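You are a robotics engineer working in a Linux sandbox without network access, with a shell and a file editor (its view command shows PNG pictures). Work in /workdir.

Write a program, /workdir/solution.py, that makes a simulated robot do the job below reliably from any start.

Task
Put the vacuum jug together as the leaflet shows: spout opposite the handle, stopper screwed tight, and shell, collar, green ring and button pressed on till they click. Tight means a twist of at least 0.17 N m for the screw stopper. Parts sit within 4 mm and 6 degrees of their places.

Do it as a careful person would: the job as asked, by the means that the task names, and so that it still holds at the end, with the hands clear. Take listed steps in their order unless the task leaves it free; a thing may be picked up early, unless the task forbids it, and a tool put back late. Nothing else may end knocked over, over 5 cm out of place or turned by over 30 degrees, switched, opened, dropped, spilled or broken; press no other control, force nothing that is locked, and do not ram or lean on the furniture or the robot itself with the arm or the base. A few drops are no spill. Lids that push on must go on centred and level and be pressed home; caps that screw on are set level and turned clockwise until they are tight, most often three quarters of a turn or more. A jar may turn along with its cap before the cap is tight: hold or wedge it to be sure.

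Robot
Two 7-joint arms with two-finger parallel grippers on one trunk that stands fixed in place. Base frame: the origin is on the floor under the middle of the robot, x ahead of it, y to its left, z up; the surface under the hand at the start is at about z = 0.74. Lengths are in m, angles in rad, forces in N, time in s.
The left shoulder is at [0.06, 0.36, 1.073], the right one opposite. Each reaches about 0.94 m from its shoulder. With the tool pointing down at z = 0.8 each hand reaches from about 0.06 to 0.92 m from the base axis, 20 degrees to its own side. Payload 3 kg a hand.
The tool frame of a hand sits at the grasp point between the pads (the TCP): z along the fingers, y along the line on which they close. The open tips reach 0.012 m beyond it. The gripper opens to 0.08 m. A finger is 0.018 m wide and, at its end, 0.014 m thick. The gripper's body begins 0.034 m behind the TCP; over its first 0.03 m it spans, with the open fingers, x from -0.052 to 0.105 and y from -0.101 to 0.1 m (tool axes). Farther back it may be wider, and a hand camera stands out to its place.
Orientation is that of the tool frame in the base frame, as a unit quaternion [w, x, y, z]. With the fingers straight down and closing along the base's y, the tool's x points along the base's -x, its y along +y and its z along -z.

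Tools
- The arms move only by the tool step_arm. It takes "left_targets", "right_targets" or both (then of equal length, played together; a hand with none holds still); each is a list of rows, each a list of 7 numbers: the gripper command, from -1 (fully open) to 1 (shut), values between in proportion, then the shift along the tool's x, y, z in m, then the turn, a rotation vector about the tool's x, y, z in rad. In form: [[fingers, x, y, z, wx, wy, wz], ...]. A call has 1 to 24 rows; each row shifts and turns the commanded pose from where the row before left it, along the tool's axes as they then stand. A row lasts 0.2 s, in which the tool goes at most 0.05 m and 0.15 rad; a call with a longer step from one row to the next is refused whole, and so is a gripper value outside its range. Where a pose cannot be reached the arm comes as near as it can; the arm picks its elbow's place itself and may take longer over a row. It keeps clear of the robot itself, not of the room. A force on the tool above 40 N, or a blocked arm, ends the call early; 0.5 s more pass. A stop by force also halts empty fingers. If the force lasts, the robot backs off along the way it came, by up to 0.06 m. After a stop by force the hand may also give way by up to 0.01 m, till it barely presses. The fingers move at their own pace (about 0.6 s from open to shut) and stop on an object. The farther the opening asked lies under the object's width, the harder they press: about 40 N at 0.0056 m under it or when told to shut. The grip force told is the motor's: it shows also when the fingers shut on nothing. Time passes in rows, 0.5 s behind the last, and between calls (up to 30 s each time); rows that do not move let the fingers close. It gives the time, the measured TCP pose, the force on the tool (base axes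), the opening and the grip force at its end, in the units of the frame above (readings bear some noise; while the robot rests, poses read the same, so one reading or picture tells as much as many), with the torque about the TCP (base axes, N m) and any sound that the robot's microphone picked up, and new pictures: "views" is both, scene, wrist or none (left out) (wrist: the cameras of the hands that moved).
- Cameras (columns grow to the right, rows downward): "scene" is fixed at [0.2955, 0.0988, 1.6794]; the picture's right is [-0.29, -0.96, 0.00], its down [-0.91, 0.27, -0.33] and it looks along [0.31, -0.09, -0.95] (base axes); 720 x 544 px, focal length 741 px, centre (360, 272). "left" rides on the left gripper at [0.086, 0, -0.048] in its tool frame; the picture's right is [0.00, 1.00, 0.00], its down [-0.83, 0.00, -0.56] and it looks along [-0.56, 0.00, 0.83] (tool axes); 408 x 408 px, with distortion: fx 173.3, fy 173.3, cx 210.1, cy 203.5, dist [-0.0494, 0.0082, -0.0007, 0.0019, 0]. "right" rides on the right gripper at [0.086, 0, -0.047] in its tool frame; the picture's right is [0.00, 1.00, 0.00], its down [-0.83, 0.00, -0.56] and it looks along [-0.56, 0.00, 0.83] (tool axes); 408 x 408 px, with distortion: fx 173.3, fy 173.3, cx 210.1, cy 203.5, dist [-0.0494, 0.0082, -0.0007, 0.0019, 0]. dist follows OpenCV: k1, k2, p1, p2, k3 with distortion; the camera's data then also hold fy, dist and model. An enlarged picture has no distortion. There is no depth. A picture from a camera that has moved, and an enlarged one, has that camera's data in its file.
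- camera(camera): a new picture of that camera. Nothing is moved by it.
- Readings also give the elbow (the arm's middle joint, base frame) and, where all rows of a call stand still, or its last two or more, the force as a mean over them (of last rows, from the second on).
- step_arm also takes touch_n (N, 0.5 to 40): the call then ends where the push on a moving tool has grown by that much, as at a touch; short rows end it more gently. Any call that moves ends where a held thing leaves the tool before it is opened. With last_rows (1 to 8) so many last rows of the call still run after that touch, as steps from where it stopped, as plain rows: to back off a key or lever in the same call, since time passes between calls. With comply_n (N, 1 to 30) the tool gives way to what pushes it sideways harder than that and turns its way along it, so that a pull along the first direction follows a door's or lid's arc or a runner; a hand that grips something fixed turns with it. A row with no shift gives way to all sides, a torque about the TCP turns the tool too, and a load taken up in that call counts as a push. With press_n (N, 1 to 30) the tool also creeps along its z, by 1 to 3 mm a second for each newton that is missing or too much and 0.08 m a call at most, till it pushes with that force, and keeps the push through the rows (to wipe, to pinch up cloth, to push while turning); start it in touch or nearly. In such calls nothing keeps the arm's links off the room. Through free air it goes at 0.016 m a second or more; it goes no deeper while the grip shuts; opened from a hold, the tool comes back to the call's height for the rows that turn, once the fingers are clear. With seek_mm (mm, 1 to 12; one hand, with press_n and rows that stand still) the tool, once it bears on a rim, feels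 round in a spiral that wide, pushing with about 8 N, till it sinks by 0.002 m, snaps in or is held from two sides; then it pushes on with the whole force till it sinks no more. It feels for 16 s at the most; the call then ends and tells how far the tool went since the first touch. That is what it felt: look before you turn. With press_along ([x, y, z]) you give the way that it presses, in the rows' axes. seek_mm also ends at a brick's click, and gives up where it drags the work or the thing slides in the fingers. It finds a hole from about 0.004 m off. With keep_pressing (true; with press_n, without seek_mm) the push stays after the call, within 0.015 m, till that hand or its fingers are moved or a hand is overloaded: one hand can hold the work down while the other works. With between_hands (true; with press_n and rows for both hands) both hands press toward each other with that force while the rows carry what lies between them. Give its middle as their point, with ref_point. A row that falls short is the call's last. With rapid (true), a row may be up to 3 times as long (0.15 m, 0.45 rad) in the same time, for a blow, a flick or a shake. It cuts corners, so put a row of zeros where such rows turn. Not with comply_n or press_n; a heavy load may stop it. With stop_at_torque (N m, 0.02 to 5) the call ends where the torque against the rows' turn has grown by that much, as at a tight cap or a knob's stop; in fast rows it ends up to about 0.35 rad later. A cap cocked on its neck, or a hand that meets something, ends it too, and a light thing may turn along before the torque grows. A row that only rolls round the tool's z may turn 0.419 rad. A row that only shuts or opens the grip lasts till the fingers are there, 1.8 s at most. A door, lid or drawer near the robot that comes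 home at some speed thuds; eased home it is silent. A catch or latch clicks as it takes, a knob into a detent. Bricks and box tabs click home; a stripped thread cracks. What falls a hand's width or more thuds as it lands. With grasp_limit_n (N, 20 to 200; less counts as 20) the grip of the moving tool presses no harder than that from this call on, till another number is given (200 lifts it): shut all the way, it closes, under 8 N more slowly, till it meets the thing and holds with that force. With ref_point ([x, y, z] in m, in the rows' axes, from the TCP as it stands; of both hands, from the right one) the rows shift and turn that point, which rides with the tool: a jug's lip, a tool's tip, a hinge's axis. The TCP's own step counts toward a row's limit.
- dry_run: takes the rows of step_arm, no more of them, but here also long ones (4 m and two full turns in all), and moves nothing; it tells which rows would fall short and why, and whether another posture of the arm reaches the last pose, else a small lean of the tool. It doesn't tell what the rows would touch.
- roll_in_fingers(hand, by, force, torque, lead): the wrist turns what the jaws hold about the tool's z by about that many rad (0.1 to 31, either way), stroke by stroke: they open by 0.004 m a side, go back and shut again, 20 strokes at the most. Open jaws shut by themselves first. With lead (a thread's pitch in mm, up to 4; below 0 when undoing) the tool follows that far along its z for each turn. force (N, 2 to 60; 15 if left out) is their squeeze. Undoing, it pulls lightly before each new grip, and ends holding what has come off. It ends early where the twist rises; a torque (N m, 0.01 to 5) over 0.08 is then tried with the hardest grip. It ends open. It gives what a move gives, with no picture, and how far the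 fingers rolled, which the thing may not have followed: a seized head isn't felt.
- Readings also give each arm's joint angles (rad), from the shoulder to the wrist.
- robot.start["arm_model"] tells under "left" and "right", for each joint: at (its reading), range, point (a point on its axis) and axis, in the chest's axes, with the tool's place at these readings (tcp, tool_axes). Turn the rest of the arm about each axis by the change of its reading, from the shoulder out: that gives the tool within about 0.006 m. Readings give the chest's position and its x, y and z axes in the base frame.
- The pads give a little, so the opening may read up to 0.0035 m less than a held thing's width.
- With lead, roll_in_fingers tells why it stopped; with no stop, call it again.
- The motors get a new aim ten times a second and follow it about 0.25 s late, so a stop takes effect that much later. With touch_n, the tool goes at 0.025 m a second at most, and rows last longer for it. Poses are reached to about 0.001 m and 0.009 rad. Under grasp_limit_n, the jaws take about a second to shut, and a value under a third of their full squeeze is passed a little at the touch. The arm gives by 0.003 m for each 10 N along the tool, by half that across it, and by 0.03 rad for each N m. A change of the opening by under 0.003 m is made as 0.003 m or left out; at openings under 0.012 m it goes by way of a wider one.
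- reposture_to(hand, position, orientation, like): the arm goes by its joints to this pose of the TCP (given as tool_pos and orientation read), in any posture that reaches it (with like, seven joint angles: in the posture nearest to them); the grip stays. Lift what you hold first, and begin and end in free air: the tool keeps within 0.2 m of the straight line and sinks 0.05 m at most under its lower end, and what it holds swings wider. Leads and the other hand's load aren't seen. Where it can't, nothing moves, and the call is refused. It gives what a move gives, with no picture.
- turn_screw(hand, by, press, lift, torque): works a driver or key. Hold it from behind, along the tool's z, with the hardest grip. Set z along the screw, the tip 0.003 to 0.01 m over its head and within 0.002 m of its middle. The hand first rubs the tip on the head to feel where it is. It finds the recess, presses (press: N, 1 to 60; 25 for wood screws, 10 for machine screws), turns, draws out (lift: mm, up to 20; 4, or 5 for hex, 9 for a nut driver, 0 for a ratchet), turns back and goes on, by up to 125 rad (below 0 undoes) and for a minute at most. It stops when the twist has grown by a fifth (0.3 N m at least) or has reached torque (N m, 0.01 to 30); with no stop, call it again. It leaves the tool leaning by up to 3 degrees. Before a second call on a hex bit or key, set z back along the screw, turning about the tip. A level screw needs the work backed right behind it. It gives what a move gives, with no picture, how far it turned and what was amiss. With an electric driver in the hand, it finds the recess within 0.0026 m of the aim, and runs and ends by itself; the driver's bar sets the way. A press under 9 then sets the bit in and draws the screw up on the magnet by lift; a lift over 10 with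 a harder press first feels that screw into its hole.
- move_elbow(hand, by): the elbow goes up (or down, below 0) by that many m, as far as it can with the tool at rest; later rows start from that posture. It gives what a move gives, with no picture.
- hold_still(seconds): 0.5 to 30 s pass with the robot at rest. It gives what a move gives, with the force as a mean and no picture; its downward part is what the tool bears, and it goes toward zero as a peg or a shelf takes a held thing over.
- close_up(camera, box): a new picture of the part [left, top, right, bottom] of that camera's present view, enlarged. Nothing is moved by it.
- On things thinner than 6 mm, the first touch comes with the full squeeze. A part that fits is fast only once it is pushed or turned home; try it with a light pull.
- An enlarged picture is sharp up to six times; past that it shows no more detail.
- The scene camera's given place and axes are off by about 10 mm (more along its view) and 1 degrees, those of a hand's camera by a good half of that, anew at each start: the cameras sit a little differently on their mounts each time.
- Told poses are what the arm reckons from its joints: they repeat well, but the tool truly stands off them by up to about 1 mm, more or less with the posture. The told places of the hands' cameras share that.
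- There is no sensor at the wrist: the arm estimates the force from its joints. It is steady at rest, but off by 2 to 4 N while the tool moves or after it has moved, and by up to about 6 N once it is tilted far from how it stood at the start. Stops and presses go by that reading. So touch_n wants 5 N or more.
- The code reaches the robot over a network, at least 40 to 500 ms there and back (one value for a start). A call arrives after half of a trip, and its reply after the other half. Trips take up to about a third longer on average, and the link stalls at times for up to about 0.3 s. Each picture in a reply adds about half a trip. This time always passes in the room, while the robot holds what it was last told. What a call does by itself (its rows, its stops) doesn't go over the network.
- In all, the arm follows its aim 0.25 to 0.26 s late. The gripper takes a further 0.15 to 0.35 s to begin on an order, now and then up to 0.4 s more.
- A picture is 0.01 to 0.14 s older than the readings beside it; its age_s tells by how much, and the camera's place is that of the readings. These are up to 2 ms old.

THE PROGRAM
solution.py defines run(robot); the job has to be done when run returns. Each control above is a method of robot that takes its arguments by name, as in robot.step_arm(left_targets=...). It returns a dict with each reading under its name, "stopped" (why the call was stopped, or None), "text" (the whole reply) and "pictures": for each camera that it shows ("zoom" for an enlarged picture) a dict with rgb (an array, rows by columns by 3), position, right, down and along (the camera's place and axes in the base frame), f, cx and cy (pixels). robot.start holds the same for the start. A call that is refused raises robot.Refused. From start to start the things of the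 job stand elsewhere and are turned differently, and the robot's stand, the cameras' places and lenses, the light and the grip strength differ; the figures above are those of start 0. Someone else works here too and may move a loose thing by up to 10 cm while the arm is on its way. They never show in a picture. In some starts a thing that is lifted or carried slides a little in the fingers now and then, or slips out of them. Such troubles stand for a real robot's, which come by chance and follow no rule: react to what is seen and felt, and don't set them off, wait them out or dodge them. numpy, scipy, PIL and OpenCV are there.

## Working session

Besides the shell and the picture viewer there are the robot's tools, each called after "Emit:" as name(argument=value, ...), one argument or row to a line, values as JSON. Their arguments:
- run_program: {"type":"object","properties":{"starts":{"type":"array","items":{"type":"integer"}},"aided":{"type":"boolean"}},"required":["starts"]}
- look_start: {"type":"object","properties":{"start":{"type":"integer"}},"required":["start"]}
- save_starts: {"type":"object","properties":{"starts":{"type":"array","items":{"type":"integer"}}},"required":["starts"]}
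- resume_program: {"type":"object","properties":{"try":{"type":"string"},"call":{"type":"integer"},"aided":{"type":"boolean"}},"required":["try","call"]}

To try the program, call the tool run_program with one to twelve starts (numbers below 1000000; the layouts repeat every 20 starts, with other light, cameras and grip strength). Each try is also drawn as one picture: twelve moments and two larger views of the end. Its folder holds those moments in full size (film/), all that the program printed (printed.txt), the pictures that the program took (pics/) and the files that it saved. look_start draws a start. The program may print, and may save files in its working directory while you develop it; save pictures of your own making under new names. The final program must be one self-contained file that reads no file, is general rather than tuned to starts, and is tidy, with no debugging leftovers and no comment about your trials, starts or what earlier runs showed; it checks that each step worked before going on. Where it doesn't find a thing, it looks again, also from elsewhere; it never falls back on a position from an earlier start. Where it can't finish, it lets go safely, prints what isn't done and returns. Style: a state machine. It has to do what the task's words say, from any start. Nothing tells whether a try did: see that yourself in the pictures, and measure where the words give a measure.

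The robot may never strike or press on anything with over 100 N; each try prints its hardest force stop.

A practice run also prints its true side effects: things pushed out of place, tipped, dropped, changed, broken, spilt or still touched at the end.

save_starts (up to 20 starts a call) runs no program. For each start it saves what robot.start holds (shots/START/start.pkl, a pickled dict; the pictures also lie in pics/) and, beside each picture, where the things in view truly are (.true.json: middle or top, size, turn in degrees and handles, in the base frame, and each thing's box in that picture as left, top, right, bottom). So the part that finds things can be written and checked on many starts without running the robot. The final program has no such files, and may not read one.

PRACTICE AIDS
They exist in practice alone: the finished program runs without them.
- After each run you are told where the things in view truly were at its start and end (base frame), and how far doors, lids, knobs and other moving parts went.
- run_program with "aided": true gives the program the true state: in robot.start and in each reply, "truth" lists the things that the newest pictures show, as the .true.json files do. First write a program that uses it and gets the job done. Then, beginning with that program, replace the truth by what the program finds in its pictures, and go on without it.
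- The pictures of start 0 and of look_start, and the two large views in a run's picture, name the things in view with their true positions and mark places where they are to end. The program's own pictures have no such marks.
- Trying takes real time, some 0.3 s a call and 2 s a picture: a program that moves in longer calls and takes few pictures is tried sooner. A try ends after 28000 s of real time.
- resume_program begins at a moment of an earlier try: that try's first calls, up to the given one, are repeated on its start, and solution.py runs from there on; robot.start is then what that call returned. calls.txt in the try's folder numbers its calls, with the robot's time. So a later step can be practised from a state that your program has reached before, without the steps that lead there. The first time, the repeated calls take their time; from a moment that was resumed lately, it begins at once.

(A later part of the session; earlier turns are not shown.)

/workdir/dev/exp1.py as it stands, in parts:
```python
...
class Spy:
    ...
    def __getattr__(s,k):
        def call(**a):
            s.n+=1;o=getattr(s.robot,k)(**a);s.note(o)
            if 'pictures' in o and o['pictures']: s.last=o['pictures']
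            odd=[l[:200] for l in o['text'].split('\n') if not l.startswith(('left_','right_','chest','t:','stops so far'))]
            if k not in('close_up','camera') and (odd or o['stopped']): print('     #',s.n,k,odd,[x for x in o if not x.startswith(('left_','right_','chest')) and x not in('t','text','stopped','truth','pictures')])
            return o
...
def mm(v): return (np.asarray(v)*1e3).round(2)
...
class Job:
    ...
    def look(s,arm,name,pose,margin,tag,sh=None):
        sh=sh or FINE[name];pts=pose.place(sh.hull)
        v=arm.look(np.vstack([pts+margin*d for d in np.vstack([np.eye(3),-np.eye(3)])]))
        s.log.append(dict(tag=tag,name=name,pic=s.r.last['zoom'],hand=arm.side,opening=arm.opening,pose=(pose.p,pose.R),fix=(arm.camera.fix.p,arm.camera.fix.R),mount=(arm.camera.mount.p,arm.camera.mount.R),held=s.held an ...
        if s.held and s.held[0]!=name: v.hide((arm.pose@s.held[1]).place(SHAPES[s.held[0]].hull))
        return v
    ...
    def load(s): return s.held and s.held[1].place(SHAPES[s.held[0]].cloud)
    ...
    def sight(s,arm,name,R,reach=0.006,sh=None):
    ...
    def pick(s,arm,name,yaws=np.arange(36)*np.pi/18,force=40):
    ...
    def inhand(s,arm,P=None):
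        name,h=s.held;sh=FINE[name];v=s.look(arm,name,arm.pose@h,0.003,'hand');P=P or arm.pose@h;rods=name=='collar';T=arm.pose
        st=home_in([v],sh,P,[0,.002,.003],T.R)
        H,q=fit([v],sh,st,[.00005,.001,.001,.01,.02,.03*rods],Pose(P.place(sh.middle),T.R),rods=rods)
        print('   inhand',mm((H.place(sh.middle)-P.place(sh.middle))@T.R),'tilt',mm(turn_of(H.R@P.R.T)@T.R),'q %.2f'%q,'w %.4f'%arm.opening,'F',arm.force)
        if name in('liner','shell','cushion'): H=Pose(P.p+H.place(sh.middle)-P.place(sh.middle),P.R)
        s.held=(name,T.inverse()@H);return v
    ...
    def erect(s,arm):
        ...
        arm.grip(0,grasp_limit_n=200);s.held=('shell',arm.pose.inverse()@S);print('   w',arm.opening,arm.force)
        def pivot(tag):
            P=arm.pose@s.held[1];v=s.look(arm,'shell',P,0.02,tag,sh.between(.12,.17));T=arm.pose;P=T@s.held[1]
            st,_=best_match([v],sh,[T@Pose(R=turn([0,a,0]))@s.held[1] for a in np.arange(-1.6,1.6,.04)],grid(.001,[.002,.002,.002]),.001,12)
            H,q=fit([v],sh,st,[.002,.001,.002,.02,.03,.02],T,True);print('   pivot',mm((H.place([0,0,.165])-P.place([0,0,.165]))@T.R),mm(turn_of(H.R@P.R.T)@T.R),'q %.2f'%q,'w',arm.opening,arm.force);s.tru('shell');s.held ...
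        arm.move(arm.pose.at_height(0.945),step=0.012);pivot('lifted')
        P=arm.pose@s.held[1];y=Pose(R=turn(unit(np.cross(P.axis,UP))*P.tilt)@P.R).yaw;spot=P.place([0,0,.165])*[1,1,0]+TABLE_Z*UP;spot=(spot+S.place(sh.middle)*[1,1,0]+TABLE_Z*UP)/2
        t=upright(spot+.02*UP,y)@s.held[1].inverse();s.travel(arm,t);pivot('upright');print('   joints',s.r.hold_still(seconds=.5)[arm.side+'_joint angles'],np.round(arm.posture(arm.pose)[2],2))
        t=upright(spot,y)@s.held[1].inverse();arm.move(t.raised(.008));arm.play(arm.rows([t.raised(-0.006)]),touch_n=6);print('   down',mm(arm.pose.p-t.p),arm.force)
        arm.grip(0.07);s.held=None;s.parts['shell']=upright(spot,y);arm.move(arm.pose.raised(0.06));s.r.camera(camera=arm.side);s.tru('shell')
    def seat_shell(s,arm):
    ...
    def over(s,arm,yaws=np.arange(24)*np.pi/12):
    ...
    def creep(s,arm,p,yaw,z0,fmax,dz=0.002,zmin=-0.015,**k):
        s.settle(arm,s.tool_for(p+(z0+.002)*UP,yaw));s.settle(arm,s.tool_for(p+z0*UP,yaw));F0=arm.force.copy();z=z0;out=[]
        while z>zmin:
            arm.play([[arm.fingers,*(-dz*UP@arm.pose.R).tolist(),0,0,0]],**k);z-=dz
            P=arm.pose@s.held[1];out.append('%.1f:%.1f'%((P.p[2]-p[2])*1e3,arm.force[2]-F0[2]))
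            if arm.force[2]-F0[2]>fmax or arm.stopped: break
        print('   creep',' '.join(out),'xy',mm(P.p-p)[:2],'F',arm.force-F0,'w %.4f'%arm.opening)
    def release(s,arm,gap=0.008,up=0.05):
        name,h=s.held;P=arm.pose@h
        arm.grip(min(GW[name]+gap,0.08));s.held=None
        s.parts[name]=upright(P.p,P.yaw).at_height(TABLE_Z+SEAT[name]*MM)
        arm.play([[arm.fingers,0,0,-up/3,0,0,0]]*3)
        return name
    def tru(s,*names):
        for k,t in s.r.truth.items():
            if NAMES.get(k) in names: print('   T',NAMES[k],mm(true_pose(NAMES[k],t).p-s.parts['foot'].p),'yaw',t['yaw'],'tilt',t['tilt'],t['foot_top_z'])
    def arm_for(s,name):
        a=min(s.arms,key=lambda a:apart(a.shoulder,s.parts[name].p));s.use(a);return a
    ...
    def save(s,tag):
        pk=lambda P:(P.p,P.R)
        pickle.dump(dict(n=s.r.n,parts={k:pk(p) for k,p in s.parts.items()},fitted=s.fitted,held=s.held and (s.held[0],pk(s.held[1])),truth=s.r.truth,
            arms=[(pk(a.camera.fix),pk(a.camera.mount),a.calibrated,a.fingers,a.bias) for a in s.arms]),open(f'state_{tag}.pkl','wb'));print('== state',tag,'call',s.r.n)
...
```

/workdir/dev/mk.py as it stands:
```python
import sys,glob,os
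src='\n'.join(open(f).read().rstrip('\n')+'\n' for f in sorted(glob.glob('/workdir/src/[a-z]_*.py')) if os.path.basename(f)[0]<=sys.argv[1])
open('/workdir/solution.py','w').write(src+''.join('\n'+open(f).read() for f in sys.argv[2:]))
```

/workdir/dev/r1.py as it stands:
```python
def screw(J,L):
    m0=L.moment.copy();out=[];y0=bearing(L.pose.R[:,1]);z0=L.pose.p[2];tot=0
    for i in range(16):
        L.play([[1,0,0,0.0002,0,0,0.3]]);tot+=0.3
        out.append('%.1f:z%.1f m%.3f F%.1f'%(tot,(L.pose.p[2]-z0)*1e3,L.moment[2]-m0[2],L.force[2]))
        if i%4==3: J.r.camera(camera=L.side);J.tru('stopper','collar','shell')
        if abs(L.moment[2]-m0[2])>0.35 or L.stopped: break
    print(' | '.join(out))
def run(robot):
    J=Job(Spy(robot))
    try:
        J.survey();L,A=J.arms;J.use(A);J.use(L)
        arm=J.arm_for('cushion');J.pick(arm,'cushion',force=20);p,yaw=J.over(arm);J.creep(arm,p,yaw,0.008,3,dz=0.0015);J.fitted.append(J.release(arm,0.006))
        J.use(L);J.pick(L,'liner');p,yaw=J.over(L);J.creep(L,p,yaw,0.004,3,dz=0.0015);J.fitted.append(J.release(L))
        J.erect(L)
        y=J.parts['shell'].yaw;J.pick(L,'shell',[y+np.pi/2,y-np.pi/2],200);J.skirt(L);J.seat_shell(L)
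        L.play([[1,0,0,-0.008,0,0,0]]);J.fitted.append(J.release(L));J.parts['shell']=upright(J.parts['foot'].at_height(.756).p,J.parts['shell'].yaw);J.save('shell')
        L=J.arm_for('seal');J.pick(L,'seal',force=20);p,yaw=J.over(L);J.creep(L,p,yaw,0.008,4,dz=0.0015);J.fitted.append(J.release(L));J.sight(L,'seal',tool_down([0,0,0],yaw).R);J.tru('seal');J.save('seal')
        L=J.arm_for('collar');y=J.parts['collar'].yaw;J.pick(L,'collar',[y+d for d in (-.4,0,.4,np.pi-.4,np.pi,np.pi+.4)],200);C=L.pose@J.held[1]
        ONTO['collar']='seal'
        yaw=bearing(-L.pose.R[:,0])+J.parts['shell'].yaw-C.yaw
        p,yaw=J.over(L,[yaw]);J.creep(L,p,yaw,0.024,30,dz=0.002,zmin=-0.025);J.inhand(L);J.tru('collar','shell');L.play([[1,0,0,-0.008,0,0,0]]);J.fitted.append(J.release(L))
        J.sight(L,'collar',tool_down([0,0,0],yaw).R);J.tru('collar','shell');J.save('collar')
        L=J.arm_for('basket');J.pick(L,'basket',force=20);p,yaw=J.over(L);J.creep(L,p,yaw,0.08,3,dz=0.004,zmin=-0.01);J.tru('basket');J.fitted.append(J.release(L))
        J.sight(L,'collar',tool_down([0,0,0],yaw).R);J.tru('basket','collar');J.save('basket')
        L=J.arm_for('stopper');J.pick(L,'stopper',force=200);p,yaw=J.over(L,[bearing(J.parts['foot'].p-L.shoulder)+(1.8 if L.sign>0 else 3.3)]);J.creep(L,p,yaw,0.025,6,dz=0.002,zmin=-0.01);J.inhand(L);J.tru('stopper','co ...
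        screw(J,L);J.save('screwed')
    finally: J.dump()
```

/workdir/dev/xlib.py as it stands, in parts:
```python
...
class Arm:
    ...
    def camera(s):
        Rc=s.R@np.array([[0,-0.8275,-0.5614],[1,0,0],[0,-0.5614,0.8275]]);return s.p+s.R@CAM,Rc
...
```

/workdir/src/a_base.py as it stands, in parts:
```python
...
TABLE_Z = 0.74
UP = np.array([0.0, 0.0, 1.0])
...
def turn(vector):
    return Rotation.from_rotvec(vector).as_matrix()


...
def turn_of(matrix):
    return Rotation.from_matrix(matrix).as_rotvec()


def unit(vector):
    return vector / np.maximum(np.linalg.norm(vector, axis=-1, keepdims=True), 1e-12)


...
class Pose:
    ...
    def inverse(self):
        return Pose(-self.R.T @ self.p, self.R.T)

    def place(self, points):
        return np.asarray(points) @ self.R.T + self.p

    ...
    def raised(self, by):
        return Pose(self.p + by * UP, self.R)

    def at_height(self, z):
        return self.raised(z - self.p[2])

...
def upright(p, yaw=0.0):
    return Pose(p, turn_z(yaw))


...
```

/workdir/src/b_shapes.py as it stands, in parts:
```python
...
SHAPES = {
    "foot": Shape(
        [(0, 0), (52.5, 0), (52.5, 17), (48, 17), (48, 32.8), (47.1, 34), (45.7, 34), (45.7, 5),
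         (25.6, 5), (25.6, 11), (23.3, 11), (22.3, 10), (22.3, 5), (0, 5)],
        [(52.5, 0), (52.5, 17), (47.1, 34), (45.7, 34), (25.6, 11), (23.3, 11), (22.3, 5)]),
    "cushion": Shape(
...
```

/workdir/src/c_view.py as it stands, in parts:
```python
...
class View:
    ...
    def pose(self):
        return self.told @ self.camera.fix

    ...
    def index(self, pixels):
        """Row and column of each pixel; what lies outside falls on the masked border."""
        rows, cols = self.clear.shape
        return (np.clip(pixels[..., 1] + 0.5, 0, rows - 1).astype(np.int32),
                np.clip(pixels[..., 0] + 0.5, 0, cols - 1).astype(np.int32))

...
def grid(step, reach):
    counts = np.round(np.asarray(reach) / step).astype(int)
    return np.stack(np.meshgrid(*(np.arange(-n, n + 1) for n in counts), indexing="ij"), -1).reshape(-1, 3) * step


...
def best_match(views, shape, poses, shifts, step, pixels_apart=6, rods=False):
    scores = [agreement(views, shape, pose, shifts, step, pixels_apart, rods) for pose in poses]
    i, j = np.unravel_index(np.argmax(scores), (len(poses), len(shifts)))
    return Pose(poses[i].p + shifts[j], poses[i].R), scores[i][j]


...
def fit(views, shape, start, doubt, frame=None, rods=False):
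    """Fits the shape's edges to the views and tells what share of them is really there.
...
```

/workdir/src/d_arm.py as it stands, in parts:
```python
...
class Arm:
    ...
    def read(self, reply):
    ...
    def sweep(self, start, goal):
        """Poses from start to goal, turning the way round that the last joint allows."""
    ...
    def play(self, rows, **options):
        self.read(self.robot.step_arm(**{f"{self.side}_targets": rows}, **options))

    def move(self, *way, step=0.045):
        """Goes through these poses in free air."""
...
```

View /workdir/v/a.png

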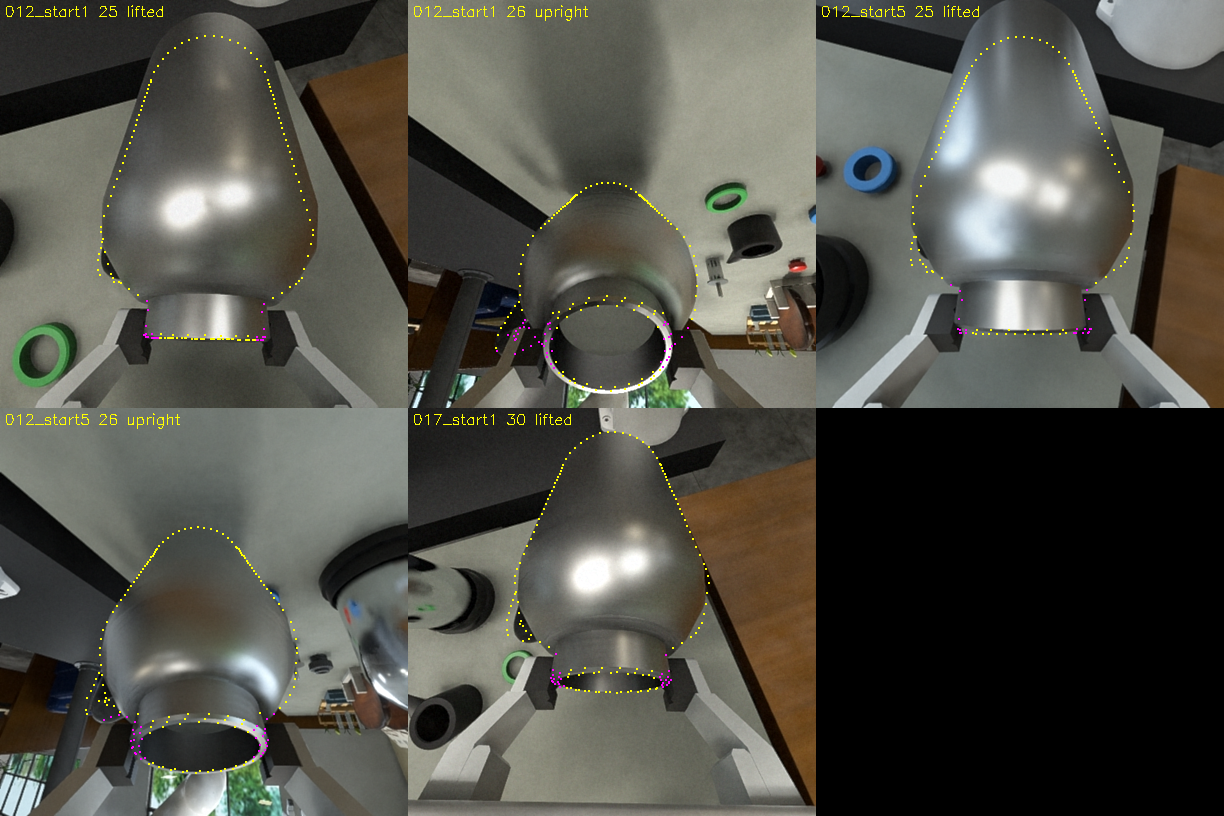

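```bash
cd /workdir && python3 - <<'EOF'
s=open('dev/exp1.py').read()
s=s.replace("('left_','right_','chest','t:','stops so far')","('left_','right_','left ','right ','chest','t:','stops so far')")
a=s.index("        def pivot(tag):");b=s.index("        t=upright(spot,y)@s.held[1].inverse();arm.move(t.raised(.008))")
s=s[:a]+'''        def pivot(tag,lo,hi):
            P=arm.pose@s.held[1];v=s.look(arm,'shell',P,0.05,tag,sh);T=arm.pose;P=T@s.held[1];hinge=Pose([0,0,.005])
            st,_=best_match([v],sh,[T@hinge@Pose(R=turn([0,side*a,0]))@hinge.inverse()@s.held[1] for a in np.arange(lo,hi,.03)],grid(.001,[.004,.002,.004])@T.R.T,.001,8)
            H,q=fit([v],sh,st,[.002,.001,.002,.03,.03,.02],T,True);print('   pivot',mm((H.place([0,0,.165])-P.place([0,0,.165]))@T.R),mm(turn_of(H.R@P.R.T)@T.R),'q %.2f'%q,'w',arm.opening,arm.force);s.tru('shell');s.held=('shell',T.inverse()@H)
        arm.move(arm.pose.at_height(0.945),step=0.012);pivot('lifted',-1.2,0.1)
        spot=((arm.pose@s.held[1]).place([0,0,.165])+S.place(sh.middle))/2*[1,1,0]+TABLE_Z*UP
        for i in range(4):
            P=arm.pose@s.held[1];y=Pose(R=turn(unit(np.cross(P.axis,UP))*P.tilt)@P.R).yaw
            if P.tilt<0.04: break
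            t=upright(spot+.035*UP,y)@s.held[1].inverse();arm.move(*arm.sweep(arm.pose,t));pivot('upright',-0.8,0.3)
'''+s[b:]
s=s.replace("arm.move(arm.pose.raised(0.06));s.r.camera(camera=arm.side);s.tru('shell')","arm.play([[arm.fingers,0,0,-.02,0,0,0]]*2);arm.move(arm.pose.raised(0.04));s.r.camera(camera=arm.side);s.tru('shell')")
open('dev/exp1.py','w').write(s)
s=open('dev/r1.py').read()
s=s.replace("        screw(J,L);J.save('screwed')\n","""        screw(J,L);J.save('screwed');J.fitted.append(J.release(L));J.sight(L,'stopper',L.pose.R);J.tru('stopper','collar','shell','basket')
        L=J.arm_for('ring');J.pick(L,'ring',force=20);p,yaw=J.over(L);J.creep(L,p,yaw,0.012,25,dz=0.0015,zmin=-0.012);J.inhand(L);J.tru('ring');J.fitted.append(J.release(L));J.sight(L,'stopper',L.pose.R);J.tru('ring');J.save('ring')
        L=J.arm_for('button');J.pick(L,'button',force=200);p,yaw=J.over(L);J.creep(L,p,yaw,0.014,25,dz=0.0015,zmin=-0.012);J.inhand(L);J.tru('button');J.fitted.append(J.release(L));J.sight(L,'stopper',L.pose.R);J.tru(*SHAPES)
""")
open('dev/r1.py','w').write(s)
EOF
python3 dev/mk.py e dev/exp1.py dev/r1.py
```

```text
(no output)
```

Emit:
run_program(
  starts=[1,5],
  aided=true,
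)

```text
start 1: the program crashed; ended at 541 s after 339 calls; force stops 0; side effects: vj stopper is still touched; picture: runs/018_start1/film.png
truly, at the start (base frame, m): jug foot middle [0.324, -0.055, 0.757], turned 61.0 degrees; liner cushion middle [0.53, 0.083, 0.748], turned 151.0 degrees; mirrored flask liner middle [0.599, 0.24, 0.822], turned -15.0 degrees; neck seal middle [0.575, -0.079, 0.747], turned 168.0 degrees; tea leaf basket middle [0.416, -0.197, 0.781], turned 159.0 degrees; steel jug shell middle [0.371, 0.163, 0.781], turned 72.0 degrees; spout collar middle [0.472, -0.087, 0.763], turned -145.0 degrees; screw stopper middle [0.304, -0.266, 0.762], turned 76.0 degrees; marker ring middle [0.452, 0.013, 0.745], turned 79.0 degrees; pouring button middle [0.569, -0.283, 0.751], turned 155.0 degrees; oval serving board middle [0.568, -0.51, 0.832], turned -90.0 degrees; jug leaflet middle [0.794, -0.012, 0.873], turned -89.0 degrees; oval serving board middle [0.626, -0.51, 0.832], turned -90.0 degrees; oval serving board middle [0.684, -0.51, 0.832], turned -90.0 degrees; oval serving board middle [0.742, -0.51, 0.832], turned -90.0 degrees; board holder middle [0.654, -0.51, 0.777], turned -90.0 degrees
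truly, at the end (base frame, m): jug foot middle [0.326, -0.052, 0.757], turned 61.0 degrees; mirrored flask liner middle [0.326, -0.052, 0.843], turned -60.0 degrees; neck seal middle [0.326, -0.052, 0.926], turned 45.0 degrees; tea leaf basket middle [0.326, -0.053, 0.924], turned 135.0 degrees; steel jug shell middle [0.304, -0.063, 0.84], turned 24.0 degrees; spout collar middle [0.335, -0.049, 0.934], turned 22.0 degrees; screw stopper middle [0.326, -0.053, 0.964], turned -2.0 degrees; marker ring middle [0.452, 0.013, 0.745], turned 79.0 degrees; pouring button middle [0.569, -0.283, 0.751], turned 155.0 degrees; jug leaflet middle [0.794, -0.012, 0.873], turned -89.0 degrees; oval serving board middle [0.568, -0.51, 0.832], turned -90.0 degrees
 T stopper [  2.21   2.9  202.  ] yaw 68.0 tilt 0 [0.942, 0.986]
   T shell [ 1.59  2.87 16.  ] yaw 24.0 tilt 0 [0.756, 0.924]
   T collar [  1.94   3.15 170.  ] yaw 22.0 tilt 0 [0.91, 0.957]
   T stopper [  2.21   2.9  202.  ] yaw -1.0 tilt 0 [0.942, 0.986]
0.3:z-0.1 m-0.060 F7.9 | 0.6:z0.2 m-0.100 F8.6 | 0.9:z0.0 m0.160 F8.4 | 1.2:z-0.1 m-0.220 F7.7 | 1.5:z-0.3 m-0.120 F6.4 | 1.8:z-0.6 m-0.170 F7.2 | 2.1:z-0.7 m0.050 F7.3 | 2.4:z-0.9 m-0.070 F8.4 | 2.7:z-1.0 m0.000 F7.9 | 3.0:z-1.3 m-0.110 F10.9 | 3.3:z-1.4 m-0.050 F11.8 | 3.6:z-1.6 m-0.090 F10.4 | 3.9:z-1.8 m0.010 F10.1 | 4.2:z-1.8 m0.020 F11.3 | 4.5:z-2.0 m0.150 F8.5 | 4.8:z-2.1 m-0.130 F10.8
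== state screwed call 330
   top stopper [-0.29  0.1   0.85] q 0.85 h 0.109
   T basket [  2.21   2.9  143.  ] yaw 135.0 tilt 0 [0.883, 0.966]
   T shell [ 1.59  2.87 16.  ] yaw 24.0 tilt 0 [0.756, 0.924]
   T collar [  1.94   3.15 170.  ] yaw 22.0 tilt 0 [0.91, 0.957]
   T stopper [  2.21   2.9  202.  ] yaw -1.0 tilt 0 [0.942, 0.986]
pick ring left yaw 4.01 gap 0.021 call 335
   top ring [-0.86  0.38 -0.13] q 0.84 h 0.291
     # 339 step_arm ['the left forearm leant on something, up to 26 N', 'heard: pop', 'stopped in row 11 (left hand): the arm was blocked (forearm on something outside); the commanded pose is now the measured one'] ["left joints allow a turn about the tool's z of", 'the left forearm leant on something, up to 26 N', 'heard', 'stops so far', 'stopped in row 11 (left hand)']
Traceback (most recent call last):
  File "solution.py", line 929, in run
    L=J.arm_for('ring');J.pick(L,'ring',force=20);p,yaw=J.over(L);J.creep(L,p,yaw,0.012,25,dz=0.0015,zmin=-0.012);J.inhand(L);J.tru('ring');J.fitted.append(J.release(L));J.sight(L,'stopper',L.pose.R);J.tru('ring');J.save('ring')
                        ~~~~~~^^^^^^^^^^^^^^^^^^^
  File "solution.py", line 764, in pick
    s.travel(arm,Pose(P.p+(sh.height+0.035)*UP,R))
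    ~~~~~~~~^^^^^^^^^^^^^^^^^^^^^^^^^^^^^^^^^^^^^^
  File "solution.py", line 716, in travel
    arm.move(*route(arm,goal,op,s.obstacles(),s.load()))
    ~~~~~~~~^^^^^^^^^^^^^^^^^^^^^^^^^^^^^^^^^^^^^^^^^^^^
  File "solution.py", line 572, in move
    raise Trouble(f"the {self.side} arm did not get where it was sent")
<run_path>.Trouble: the left arm did not get where it was sent

start 5: the program crashed; ended at 434 s after 381 calls; force stops 1, the hardest at 40 N; side effects: vj collar is still touched; picture: runs/018_start5/film.png
truly, at the start (base frame, m): jug foot middle [0.491, 0.087, 0.757], turned 1.0 degrees; liner cushion middle [0.622, 0.073, 0.748], turned 16.0 degrees; mirrored flask liner middle [0.518, 0.235, 0.822], turned 73.0 degrees; neck seal middle [0.365, 0.09, 0.747], turned -3.0 degrees; tea leaf basket middle [0.39, -0.106, 0.781], turned -142.0 degrees; steel jug shell middle [0.352, 0.226, 0.781], turned 108.0 degrees; spout collar middle [0.547, -0.042, 0.763], turned -179.0 degrees; screw stopper middle [0.449, -0.221, 0.762], turned 120.0 degrees; marker ring middle [0.301, -0.122, 0.745], turned -171.0 degrees; pouring button middle [0.381, 0.026, 0.751], turned 70.0 degrees; oval serving board middle [0.626, -0.46, 0.832], turned -90.0 degrees; jug leaflet middle [0.82, 0.029, 0.873], turned -75.0 degrees; oval serving board middle [0.684, -0.46, 0.832], turned -90.0 degrees; oval serving board middle [0.568, -0.46, 0.832], turned -90.0 degrees; oval serving board middle [0.742, -0.46, 0.832], turned -90.0 degrees; board holder middle [0.654, -0.46, 0.777], turned -90.0 degrees
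truly, at the end (base frame, m): jug foot middle [0.492, 0.088, 0.757], turned 1.0 degrees; mirrored flask liner middle [0.491, 0.088, 0.843], turned 59.0 degrees; neck seal middle [0.491, 0.088, 0.926], turned -31.0 degrees; steel jug shell middle [0.477, 0.068, 0.84], turned 54.0 degrees; spout collar middle [0.498, 0.095, 0.934], turned 49.0 degrees; pouring button middle [0.381, 0.026, 0.751], turned 70.0 degrees; oval serving board middle [0.568, -0.46, 0.832], turned -90.0 degrees; jug leaflet middle [0.82, 0.029, 0.873], turned -75.0 degrees
stopper [  0.46   1.48 202.  ] yaw 93.0 tilt 0 [0.942, 0.986]
pick ring right yaw 1.05 gap 0.030 call 339
   top ring [ 0.56 -0.1   0.05] q 0.91 h 0.097
   both [-0.03  0.02  0.04] z 0.04 q 0.84
   inhand [ 0.02  0.45 -0.16] tilt [ 0.67 -0.22 -0.  ] q 0.89 w 0.0459 F [1.4 1.3 0.8]
   held [ 0.03  0.07 14.13]
   inhand [ 0.01 -0.01 -0.01] tilt [-0.11 -0.73  0.  ] q 0.86 w 0.0459 F [2.4 0.8 0.5]
   top stopper [ 0.08 -0.05  1.14] q 0.91 h 0.096
   hover stopper [-0.04  0.08  1.97] z 201.97 q 0.67 yaw 1.05
   inhand [0.   0.01 0.01] tilt [-0.1  -2.32 -0.  ] q 0.76 w 0.0459 F [2.  0.  0.5]
   creep 10.4:-0.4 8.9:-0.5 7.3:-0.2 5.9:-0.3 4.6:-0.6 2.9:0.6 2.8:5.3 2.8:7.2 2.9:9.2 2.8:11.5 2.6:13.9 1.3:15.7 -0.1:15.9 -0.5:18.6 -0.5:21.6 -0.6:25.8 xy [0.85 1.64] F [ 1.2 -1.6 25.8] w 0.0456
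   inhand [ 0.03  0.01 -2.95] tilt [-1.99  7.58 -0.  ] q 0.81 w 0.0456 F [ 2.7 -1.  27.6]
   T ring [  1.46   2.48 238.  ] yaw -168.0 tilt 0 [0.978, 0.989]
   top stopper [0.27 0.25 1.21] q 0.60 h 0.098
   T ring [  1.46   1.48 239.  ] yaw -169.0 tilt 0 [0.979, 0.99]
== state ring call 377
pick button left yaw 5.24 gap -0.000 call 378
   top button [-0.99 -0.64 -0.08] q 0.96 h 0.224
     # 381 step_arm ['stopped in row 8 (left hand): the force on the tool passed its limit at 40 N (the readings are from after the stop); the commanded pose is now the measured one'] ["left joints allow a turn about the tool's z of", 'stops so far', 'stopped in row 8 (left hand)']
Traceback (most recent call last):
  File "solution.py", line 930, in run
    L=J.arm_for('button');J.pick(L,'button',force=200);p,yaw=J.over(L);J.creep(L,p,yaw,0.014,25,dz=0.0015,zmin=-0.012);J.inhand(L);J.tru('button');J.fitted.append(J.release(L));J.sight(L,'stopper',L.pose.R);J.tru(*SHAPES)
                          ~~~~~~^^^^^^^^^^^^^^^^^^^^^^
  File "solution.py", line 764, in pick
    s.travel(arm,Pose(P.p+(sh.height+0.035)*UP,R))
    ~~~~~~~~^^^^^^^^^^^^^^^^^^^^^^^^^^^^^^^^^^^^^^
  File "solution.py", line 716, in travel
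    arm.move(*route(arm,goal,op,s.obstacles(),s.load()))
    ~~~~~~~~^^^^^^^^^^^^^^^^^^^^^^^^^^^^^^^^^^^^^^^^^^^^
  File "solution.py", line 572, in move
    raise Trouble(f"the {self.side} arm did not get where it was sent")
<run_path>.Trouble: the left arm did not get where it was sent
```

```bash
cd /workdir && for s in 1 5; do echo ==== $s; sed -n '/erect/,/== state shell/p' runs/018_start$s/printed.txt | grep -v skirt | cut -c1-330 | head -14;  sed -n '/== state seal/,/pick ring/p' runs/018_start$s/printed.txt | cut -c1-520; done
```

```text
==== 1
erect 0.8 1 0.0 [0.03 0.03 1.16] call 95
   lying [-1.27 -1.42 -0.08] [-0.    0.   -5.75] q 0.54
   lying2 [0.01 0.33 0.57] [-0.    0.    1.12] q 0.57
   at [0.69 0.48 0.02] [ 0.2 -0.6  1.6]
   w 0.0515 [-0.2 -0.6  1.9]
   pivot [ 1.19  0.87 -0.74] [  -1.09 -453.03    4.48] q 0.66 w 0.0507 [ 0.8 -2.6 -4.1]
   T shell [-22.98 238.44  52.5 ] yaw 88.0 tilt 64 [0.783, 1.012]
   pivot [-0.73 -0.25  0.46] [-1.84 -5.75 -4.13] q 0.69 w 0.0507 [-0.4 -0.7 -1.5]
   T shell [ 92.46 224.45  33.  ] yaw 106.0 tilt 0 [0.773, 0.943]
     # 108 step_arm ["stopped in row 1 (left hand): the force on the tool changed by as much as was asked; the commanded pose now lies on the row's line, as far along as the tool got"] ["left joints allow a turn about the tool's z of", 'stopped in row 1 (left hand)']
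   down [ 0.52 -0.6   0.07] [-1.7 -1.6 -1. ]
   T shell [ 90.46 225.45   0.  ] yaw 106.0 tilt 0 [0.74, 0.908]
pick shell left yaw 0.18 gap 0.028 call 112
   top shell [-0.34  0.07  0.06] q 0.96 h 0.093
== state seal call 181
pick collar right yaw -2.93 gap 0.018 call 181
   top collar [ 0.85 -0.28 -0.94] q 0.86 h 0.208
   both [ 0.01  0.03 -1.79] z -1.79 q 0.37
pick collar right yaw 0.72 gap 0.030 call 186
   top collar [ 1.44 -0.46 -0.93] q 0.63 h 0.109
   both [-0.08  0.04 -1.3 ] z -1.3 q 0.65
   inhand [-0.02 -1.01 -0.13] tilt [ 2.52 -0.76  6.29] q 0.62 w 0.0597 F [ 0.1 -1.5 -0.2]
   held [-1.07 -0.28 37.34]
   inhand [-0.03  0.03  0.04] tilt [0.63 0.02 0.64] q 0.61 w 0.0597 F [ 0.2 -1.2 -1.6]
   top seal [-0.41 -0.41  0.08] q 0.45 h 0.108
   hover seal [-0.21  0.33 -0.06] z 178.94 q 0.79 yaw 3.53
   inhand [-0.    0.27 -0.08] tilt [ -3.92   0.07 -13.15] q 0.53 w 0.0597 F [-0.7 -0.7 -1.1]
     # 224 step_arm ['heard: snap, snap'] ["right joints allow a turn about the tool's z of", 'heard']
   creep 21.6:0.3 20.3:-0.3 17.8:-0.4 15.8:0.1 14.2:-0.2 12.0:-0.2 9.7:0.0 8.2:0.4 5.9:0.7 3.8:0.5 2.2:0.2 0.2:0.0 -0.2:3.4 -0.3:9.1 -0.3:11.5 -0.7:15.6 -2.4:18.7 -2.4:20.5 -2.4:25.7 -2.4:30.6 xy [1.75 1.01] F [-3.1 -7.1 30.6] w 0.0597
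   inhand [-0.   -0.07 -0.22] tilt [ -1.9  -10.71   5.29] q 0.56 w 0.0597 F [-3.4 -8.5 30.7]
   T shell [ 1.59  1.87 16.  ] yaw 24.0 tilt 1 [0.756, 0.925]
   T collar [  3.01   2.99 170.  ] yaw 23.0 tilt 1 [0.91, 0.958]
   top collar [-0.01 -0.52 -0.58] q 0.60 h 0.109
   T shell [ 1.59  1.87 16.  ] yaw 24.0 tilt 0 [0.756, 0.924]
   T collar [  1.01   1.99 170.  ] yaw 23.0 tilt 0 [0.91, 0.957]
== state collar call 233
pick basket right yaw 1.57 gap 0.028 call 233
   top basket [ 1.31 -0.38  0.24] q 0.96 h 0.190
   both [-0.36  0.04 -0.21] z -0.21 q 0.62
   inhand [-0.03 -0.23 -0.54] tilt [  1.86 -12.03  -0.  ] q 0.79 w 0.0070 F [ 0.4 -0.5  0.3]
   held [-0.53 -0.12 83.59]
   inhand [-0.03  0.01 -0.02] tilt [ 0.98 -0.46  0.  ] q 0.81 w 0.0070 F [-0.4 -1.4 -1. ]
   top collar [ 0.04  0.44 -0.7 ] q 0.48 h 0.109
   hover collar [ 0.04  0.16 -1.84] z 169.16 q 0.60 yaw 1.05
   inhand [ 0.06 -0.17  3.19] tilt [-4.46 26.11 -0.  ] q 0.48 w 0.0066 F [-0.1 -0.9  0. ]
   creep 76.2:0.6 71.6:0.9 67.8:0.7 64.2:0.2 59.3:0.4 55.8:0.9 51.8:1.5 48.4:1.4 43.8:0.6 39.9:0.6 36.5:0.9 31.8:1.7 28.1:2.0 23.9:1.1 19.6:0.7 15.3:1.2 12.6:0.7 7.6:0.5 3.8:1.5 3.6:7.8 xy [0.26 0.37] F [ 0.  -1.1  7.8] w 0.0066
   T basket [  1.21   1.9  143.  ] yaw 135.0 tilt 0 [0.883, 0.966]
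   top collar [ 0.08 -0.24 -0.41] q 0.50 h 0.109
   T basket [  1.21   1.9  143.  ] yaw 135.0 tilt 0 [0.883, 0.966]
   T collar [  1.01   1.99 170.  ] yaw 23.0 tilt 0 [0.91, 0.957]
== state basket call 278
pick stopper right yaw 0.70 gap -1.000 call 278
   top stopper [ 0.5  -0.08 -0.12] q 0.94 h 0.170
   both [ 0.51 -0.52  0.76] z 0.76 q 0.51
   inhand [0.01 0.17 0.2 ] tilt [ 1.09 -0.87 -0.  ] q 0.69 w 0.0511 F [ 1.1 -1.   0.2]
   held [-0.28 -0.19 34.1 ]
   inhand [ 0.04  0.01 -0.02] tilt [0.09 0.3  0.  ] q 0.76 w 0.0511 F [-0.3 -0.8 -0.7]
   top collar [ 0.02 -0.5  -0.72] q 0.61 h 0.109
   hover collar [-0.08  0.05 -2.37] z 168.63 q 0.56 yaw 4.16
   inhand [ 0.    0.16 -0.08] tilt [-2.44  0.02  0.  ] q 0.66 w 0.0511 F [ 0.3 -1.5  0.6]
   creep 22.5:0.3 20.5:0.6 18.5:1.2 15.9:0.3 14.4:0.4 12.2:0.5 10.7:0.3 8.8:0.1 6.8:0.5 4.4:0.8 3.2:5.3 3.1:8.6 xy [ 0.29 -0.31] F [-0.3 -2.7  8.6] w 0.0511
   inhand [-0.01  0.01  0.  ] tilt [-0.52 -1.83  0.  ] q 0.68 w 0.0511 F [-0.4 -3.5  8.4]
   T collar [  2.01   1.99 170.  ] yaw 23.0 tilt 0 [0.91, 0.957]
   T stopper [  2.21   1.9  204.  ] yaw -86.0 tilt 0 [0.944, 0.988]
== state stopper call 310
   T shell [ 1.59  1.87 16.  ] yaw 24.0 tilt 0 [0.756, 0.924]
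   T collar [  2.01   2.99 170.  ] yaw 23.0 tilt 0 [0.91, 0.957]
   T stopper [  2.21   2.9  203.  ] yaw -155.0 tilt 0 [0.943, 0.987]
   T shell [ 1.59  2.87 16.  ] yaw 24.0 tilt 0 [0.756, 0.924]
   T collar [  2.01   2.99 170.  ] yaw 23.0 tilt 0 [0.91, 0.957]
   T stopper [  2.21   2.9  203.  ] yaw 137.0 tilt 0 [0.943, 0.987]
   T shell [ 1.59  2.87 16.  ] yaw 24.0 tilt 0 [0.756, 0.924]
   T collar [  2.01   1.99 170.  ] yaw 23.0 tilt 0 [0.91, 0.957]
   T stopper [  2.21   2.9  202.  ] yaw 68.0 tilt 0 [0.942, 0.986]
   T shell [ 1.59  2.87 16.  ] yaw 24.0 tilt 0 [0.756, 0.924]
   T collar [  1.94   3.15 170.  ] yaw 22.0 tilt 0 [0.91, 0.957]
   T stopper [  2.21   2.9  202.  ] yaw -1.0 tilt 0 [0.942, 0.986]
0.3:z-0.1 m-0.060 F7.9 | 0.6:z0.2 m-0.100 F8.6 | 0.9:z0.0 m0.160 F8.4 | 1.2:z-0.1 m-0.220 F7.7 | 1.5:z-0.3 m-0.120 F6.4 | 1.8:z-0.6 m-0.170 F7.2 | 2.1:z-0.7 m0.050 F7.3 | 2.4:z-0.9 m-0.070 F8.4 | 2.7:z-1.0 m0.000 F7.9 | 3.0:z-1.3 m-0.110 F10.9 | 3.3:z-1.4 m-0.050 F11.8 | 3.6:z-1.6 m-0.090 F10.4 | 3.9:z-1.8 m0.010 F10.1 | 4.2:z-1.8 m0.020 F11.3 | 4.5:z-2.0 m0.150 F8.5 | 4.8:z-2.1 m-0.130 F10.8
== state screwed call 330
   top stopper [-0.29  0.1   0.85] q 0.85 h 0.109
   T basket [  2.21   2.9  143.  ] yaw 135.0 tilt 0 [0.883, 0.966]
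   T shell [ 1.59  2.87 16.  ] yaw 24.0 tilt 0 [0.756, 0.924]
   T collar [  1.94   3.15 170.  ] yaw 22.0 tilt 0 [0.91, 0.957]
   T stopper [  2.21   2.9  202.  ] yaw -1.0 tilt 0 [0.942, 0.986]
pick ring left yaw 4.01 gap 0.021 call 335
==== 5
erect 0.8 1 0.0 [0.03 0.03 1.24] call 91
   lying [ 0.01 -1.6  -0.43] [ 0.    0.   -5.78] q 0.60
   lying2 [-0.41 -0.05  0.47] [-0.    0.   -1.49] q 0.59
   at [0.19 0.13 0.07] [ 0.  -2.6  3.2]
   w 0.0513 [-0.2 -2.2  3.8]
   pivot [ 1.68  0.02 -0.07] [  -9.42 -514.96   -9.55] q 0.71 w 0.0507 [ 0.8 -1.3  0.3]
   T shell [-203.2   113.59   52.5 ] yaw 126.0 tilt 60 [0.777, 1.011]
   pivot [-0.28 -0.15  0.29] [-1.05 -0.05 -4.89] q 0.66 w 0.0507 [-0.3 -2.2 -2.7]
   T shell [-106.58  171.89   35.  ] yaw 141.0 tilt 0 [0.775, 0.944]
     # 104 step_arm ["stopped in row 1 (left hand): the force on the tool changed by as much as was asked; the commanded pose now lies on the row's line, as far along as the tool got"] ["left joints allow a turn about the tool's z of", 'stopped in row 1 (left hand)']
   down [-0.08 -0.04 -0.28] [-0.1 -2.5  0.1]
   T shell [-107.58  171.89    0.  ] yaw 141.0 tilt 0 [0.74, 0.908]
pick shell left yaw 0.81 gap 0.027 call 108
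   top shell [-0.84 -0.71 -0.24] q 0.95 h 0.084
== state seal call 189
   travel err [ 0.46  1.41 -2.95] None
pick collar right yaw -0.38 gap 0.002 call 190
   top collar [ 0.8   0.37 -0.51] q 0.60 h 0.097
   both [ 0.17  0.13 -0.96] z -0.96 q 0.57
   inhand [-0.04 -0.1   0.01] tilt [1.26 0.28 2.45] q 0.71 w 0.0592 F [1.5 0.8 0.9]
   held [-0.31  0.   37.5 ]
   inhand [-0.   -0.    0.02] tilt [0.12 0.76 4.08] q 0.67 w 0.0592 F [1.3 1.5 0.4]
   top seal [ 0.9   0.63 -0.71] q 0.93 h 0.098
   hover seal [0.28 0.25 0.25] z 179.25 q 0.59 yaw -2.67
   inhand [-0.01 -0.03 -0.05] tilt [-0.32 -1.08 -5.51] q 0.65 w 0.0592 F [1.2 0.6 0.7]
     # 229 step_arm ['heard: snap'] ["right joints allow a turn about the tool's z of", 'heard']
   creep 22.1:0.6 20.4:0.0 17.8:-0.1 15.9:1.7 14.1:2.9 12.1:0.8 10.1:2.0 7.9:2.7 6.1:2.5 3.6:1.9 1.8:0.8 -0.3:0.8 -0.7:3.4 -0.7:7.5 -0.8:10.9 -0.9:15.5 -1.1:18.8 -2.1:22.4 -2.1:26.4 -2.2:30.4 xy [1.   1.53] F [-1.  -3.4 30.4] w 0.0592
   inhand [-0.    0.04 -0.13] tilt [-1.94 -5.37  0.08] q 0.64 w 0.0592 F [ 0.4 -2.8 30.2]
   T shell [ 0.86  1.3  16.  ] yaw 54.0 tilt 0 [0.756, 0.924]
   T collar [  1.03   1.82 170.  ] yaw 50.0 tilt 0 [0.91, 0.957]
   top collar [ 0.18  0.16 -0.35] q 0.56 h 0.097
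   T shell [ 0.86  1.3  16.  ] yaw 54.0 tilt 0 [0.756, 0.924]
   T collar [  1.03   0.82 170.  ] yaw 50.0 tilt 0 [0.91, 0.957]
== state collar call 237
pick basket right yaw 0.87 gap 0.030 call 237
   top basket [0.32 0.46 0.06] q 0.93 h 0.098
   both [ 0.04 -0.03  0.15] z 0.15 q 0.75
   inhand [ 0.   -0.26 -0.04] tilt [ 4.04 -9.57  0.  ] q 0.85 w 0.0068 F [1.7 1.5 1. ]
   held [-0.32 -0.18 83.06]
   inhand [ 0.01  0.01 -0.08] tilt [ 0.72 -1.91  0.  ] q 0.88 w 0.0068 F [ 0.5 -0.1  0. ]
   top collar [-0.33 -0.03 -0.32] q 0.59 h 0.098
   hover collar [-0.09  0.14 -1.16] z 169.84 q 0.57 yaw 1.05
   inhand [ 0.    0.02 -0.07] tilt [-0.3   1.01 -0.  ] q 0.83 w 0.0068 F [ 1.2 -0.4  2.1]
   creep 75.8:0.5 72.0:1.3 67.9:1.2 64.1:0.2 60.1:1.0 55.6:-0.8 51.6:0.3 47.9:0.2 43.5:0.0 39.6:0.4 35.9:0.6 32.2:-0.6 27.5:-0.4 24.0:0.2 19.8:-0.3 15.4:-0.9 12.1:-0.1 8.2:0.5 3.6:1.1 2.3:6.1 xy [-1.76  0.37] F [-0.1  0.1  6.1] w 0.0068
   T basket [ -0.54   1.48 144.  ] yaw -132.0 tilt 1 [0.884, 0.968]
   top collar [ 0.5   0.08 -0.46] q 0.56 h 0.096
   T basket [ -0.54   1.48 143.  ] yaw -132.0 tilt 0 [0.883, 0.966]
   T collar [  1.03   0.82 170.  ] yaw 50.0 tilt 0 [0.91, 0.957]
== state basket call 279
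pick stopper right yaw 6.11 gap 0.028 call 279
   top stopper [ 0.82  0.39 -0.16] q 0.96 h 0.198
   both [0.01 0.03 0.21] z 0.21 q 0.80
   inhand [ 0.02 -0.51  0.04] tilt [ 0.82 -0.88  0.  ] q 0.76 w 0.0507 F [0.9 0.6 0.5]
   held [ 0.72  0.22 33.72]
   inhand [ 0.   -0.02  0.04] tilt [ 0.9   0.55 -0.  ] q 0.79 w 0.0507 F [ 1.   0.  -1.3]
   top collar [-0.15 -0.15 -0.67] q 0.60 h 0.099
   hover collar [-0.02  0.03 -2.05] z 168.95 q 0.65 yaw 4.10
   inhand [ 0.    0.05 -0.03] tilt [-1.43 -0.62  0.  ] q 0.74 w 0.0507 F [-0.6  1.5  1.2]
   creep 23.1:0.1 21.5:1.0 18.5:0.8 17.1:0.1 14.9:1.3 13.4:1.2 10.4:0.8 9.2:1.4 6.7:0.2 5.6:0.1 3.8:2.9 3.8:7.2 xy [ 0.36 -0.23] F [2.6 1.  7.2] w 0.0507
   inhand [-0.   -0.02 -0.  ] tilt [ 0.34 -2.07 -0.  ] q 0.79 w 0.0507 F [2.4 2.  7.4]
   T collar [  1.03   0.82 170.  ] yaw 50.0 tilt 0 [0.91, 0.957]
   T stopper [  1.46   1.48 204.  ] yaw 8.0 tilt 0 [0.944, 0.988]
== state stopper call 315
   T shell [ 0.86  1.3  16.  ] yaw 54.0 tilt 0 [0.756, 0.924]
   T collar [  0.9    0.93 170.  ] yaw 49.0 tilt 0 [0.91, 0.957]
   T stopper [  1.46   1.48 203.  ] yaw -61.0 tilt 0 [0.943, 0.987]
   T shell [ 0.86  1.3  16.  ] yaw 54.0 tilt 0 [0.756, 0.924]
   T collar [  0.9    0.93 170.  ] yaw 49.0 tilt 0 [0.91, 0.957]
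   T stopper [  1.46   0.48 203.  ] yaw -129.0 tilt 0 [0.943, 0.987]
   T shell [ 0.86  0.3  16.  ] yaw 54.0 tilt 0 [0.756, 0.924]
   T collar [  0.9    0.93 170.  ] yaw 49.0 tilt 0 [0.91, 0.957]
   T stopper [  0.46   0.48 202.  ] yaw 162.0 tilt 0 [0.942, 0.986]
   T shell [ 0.86  1.3  16.  ] yaw 54.0 tilt 0 [0.756, 0.924]
   T collar [ -0.1    0.93 170.  ] yaw 49.0 tilt 0 [0.91, 0.957]
   T stopper [  0.46   1.48 202.  ] yaw 93.0 tilt 0 [0.942, 0.986]
0.3:z-0.1 m-0.010 F7.8 | 0.6:z-0.3 m-0.010 F7.6 | 0.9:z-0.4 m0.010 F6.4 | 1.2:z-0.4 m-0.020 F6.7 | 1.5:z-0.5 m-0.040 F7.6 | 1.8:z-0.7 m0.040 F7.4 | 2.1:z-0.7 m0.010 F7.1 | 2.4:z-1.1 m0.020 F7.7 | 2.7:z-1.2 m-0.040 F7.3 | 3.0:z-1.3 m-0.020 F7.2 | 3.3:z-1.3 m0.020 F6.0 | 3.6:z-1.5 m0.010 F7.3 | 3.9:z-1.8 m-0.030 F6.7 | 4.2:z-2.1 m-0.080 F9.7 | 4.5:z-2.2 m-0.040 F9.2 | 4.8:z-2.3 m-0.080 F9.6
== state screwed call 335
   top stopper [-0.15 -0.39  1.12] q 0.87 h 0.097
   T basket [ -0.54   0.48 143.  ] yaw -132.0 tilt 0 [0.883, 0.966]
   T shell [ 0.86  1.3  16.  ] yaw 54.0 tilt 0 [0.756, 0.924]
   T collar [  0.9    0.93 170.  ] yaw 49.0 tilt 0 [0.91, 0.957]
   T stopper [  0.46   1.48 202.  ] yaw 93.0 tilt 0 [0.942, 0.986]
pick ring right yaw 1.05 gap 0.030 call 339
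```

```bash
cd /workdir && grep -n "heard" runs/018_start1/printed.txt | cut -c1-160; grep -n "creep" runs/018_start1/printed.txt | head -4 | cut -c1-400; tail -3 runs/018_start1/calls.txt | cut -c1-600; ls runs/018_start1 runs/018_start1/film; python3 -c "
import pickle;s=pickle.load(open('shots/1/start.pkl','rb'));print(s['arm_model']['left']);print(s['arm_model']['right']);print(s['left_elbow'])"
```

```text
94:     # 224 step_arm ['heard: snap, snap'] ["right joints allow a turn about the tool's z of", 'heard']
153:     # 339 step_arm ['the left forearm leant on something, up to 26 N', 'heard: pop', 'stopped in row 11 (left hand): the arm was blocked (forearm on someth
15:   creep 7.2:0.7 5.5:0.1 4.0:0.4 2.4:0.1 1.1:0.4 0.4:3.1 xy [ 0.18 -0.6 ] F [-0.7 -0.3  3.1] w 0.0410
26:   creep 2.4:-0.3 0.8:-1.1 -0.3:1.7 -0.5:4.7 xy [ 0.21 -0.03] F [0.5 0.2 4.7] w 0.0425
61:   creep 16.9:-0.3 16.4:2.3 16.2:7.7 15.9:10.9 [-1.8  2.  10.9]
78:   creep 6.8:0.0 5.5:0.7 4.2:1.5 2.2:0.7 1.7:1.2 -0.1:1.6 -1.6:2.5 -2.1:5.2 xy [0.01 0.56] F [-0.4 -0.6  5.2] w 0.0425
337 537.0 s step_arm
338 537.4 s close_up
339 540.9 s step_arm
runs/018_start1:
calls.txt
film
film.png
log.pkl
pics
printed.txt
solution.py
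state_basket.pkl
state_collar.pkl
state_hover.pkl
state_screwed.pkl
state_seal.pkl
state_shell.pkl
state_stopper.pkl

runs/018_start1/film:
00_0s.png
01_32s.png
02_65s.png
03_94s.png
04_118s.png
05_153s.png
06_189s.png
07_237s.png
08_300s.png
09_371s.png
10_460s.png
11_541s.png
{'at': [0.28239, -0.10507, 0.08412, 2.40611, 0.01187, 0.84055, 0.35884], 'range': [[-2.86234, 2.86234], [-1.72788, 1.72788], [-2.86234, 2.86234], [0.10472, 3.03687], [-2.86234, 2.86234], [-0.57596, 3.12414], [-3.64774, 2.07694]], 'point': [[0.06, 0.36, 0.0], [0.06, 0.36, 0.0], [0.0281, 0.3692, 0.3143], [0.1047, 0.3398, 0.3229], [0.4238, 0.2193, 0.1281], [0.4238, 0.2193, 0.1281], [0.5062, 0.1885, 0.0211]], 'axis': [[0.0, 0.0, -1.0], [0.2787, 0.9604, 0.0], [0.1008, -0.0292, -0.9945], [0.3579, 0.9337, 0.0088], [-0.6976, 0.2611, 0.6673], [0.3505, 0.9366, 0.0], [0.0003, -0.0001, 1.0]], 'slides': [False, False, False, False, False, False, False], 'tcp': [0.5062, 0.1885, -0.0789], 'tool_axes': [[-1.0, -0.0007, 0.0003], [-0.0007, 1.0, 0.0001], [-0.0003, 0.0001, -1.0]]}
{'at': [0.10769, -0.25936, 0.1309, 2.30087, 0.0384, 1.09903, 0.21904], 'range': [[-2.86234, 2.86234], [-1.72788, 1.72788], [-2.86234, 2.86234], [0.10472, 3.03687], [-2.86234, 2.86234], [-0.57596, 3.12414], [-3.64774, 2.07694]], 'point': [[0.06, -0.36, 0.0], [0.06, -0.36, 0.0], [-0.0206, -0.3687, 0.3054], [0.0569, -0.3495, 0.3264], [0.4267, -0.2647, 0.225], [0.4267, -0.2647, 0.225], [0.5126, -0.2458, 0.1179]], 'axis': [[0.0, 0.0, 1.0], [-0.1075, 0.9942, 0.0], [-0.255, -0.0276, 0.9665], [-0.232, 0.9721, -0.0335], [0.8695, 0.1918, -0.4552], [-0.2151, 0.9766, 0.0007], [-0.001, 0.0005, -1.0]], 'slides': [False, False, False, False, False, False, False], 'tcp': [0.5125, -0.2457, 0.0179], 'tool_axes': [[-1.0, 0.0023, 0.001], [0.0023, 1.0, 0.0005],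 [-0.001, 0.0005, -1.0]]}
[0.105, 0.3398, 1.396]
```

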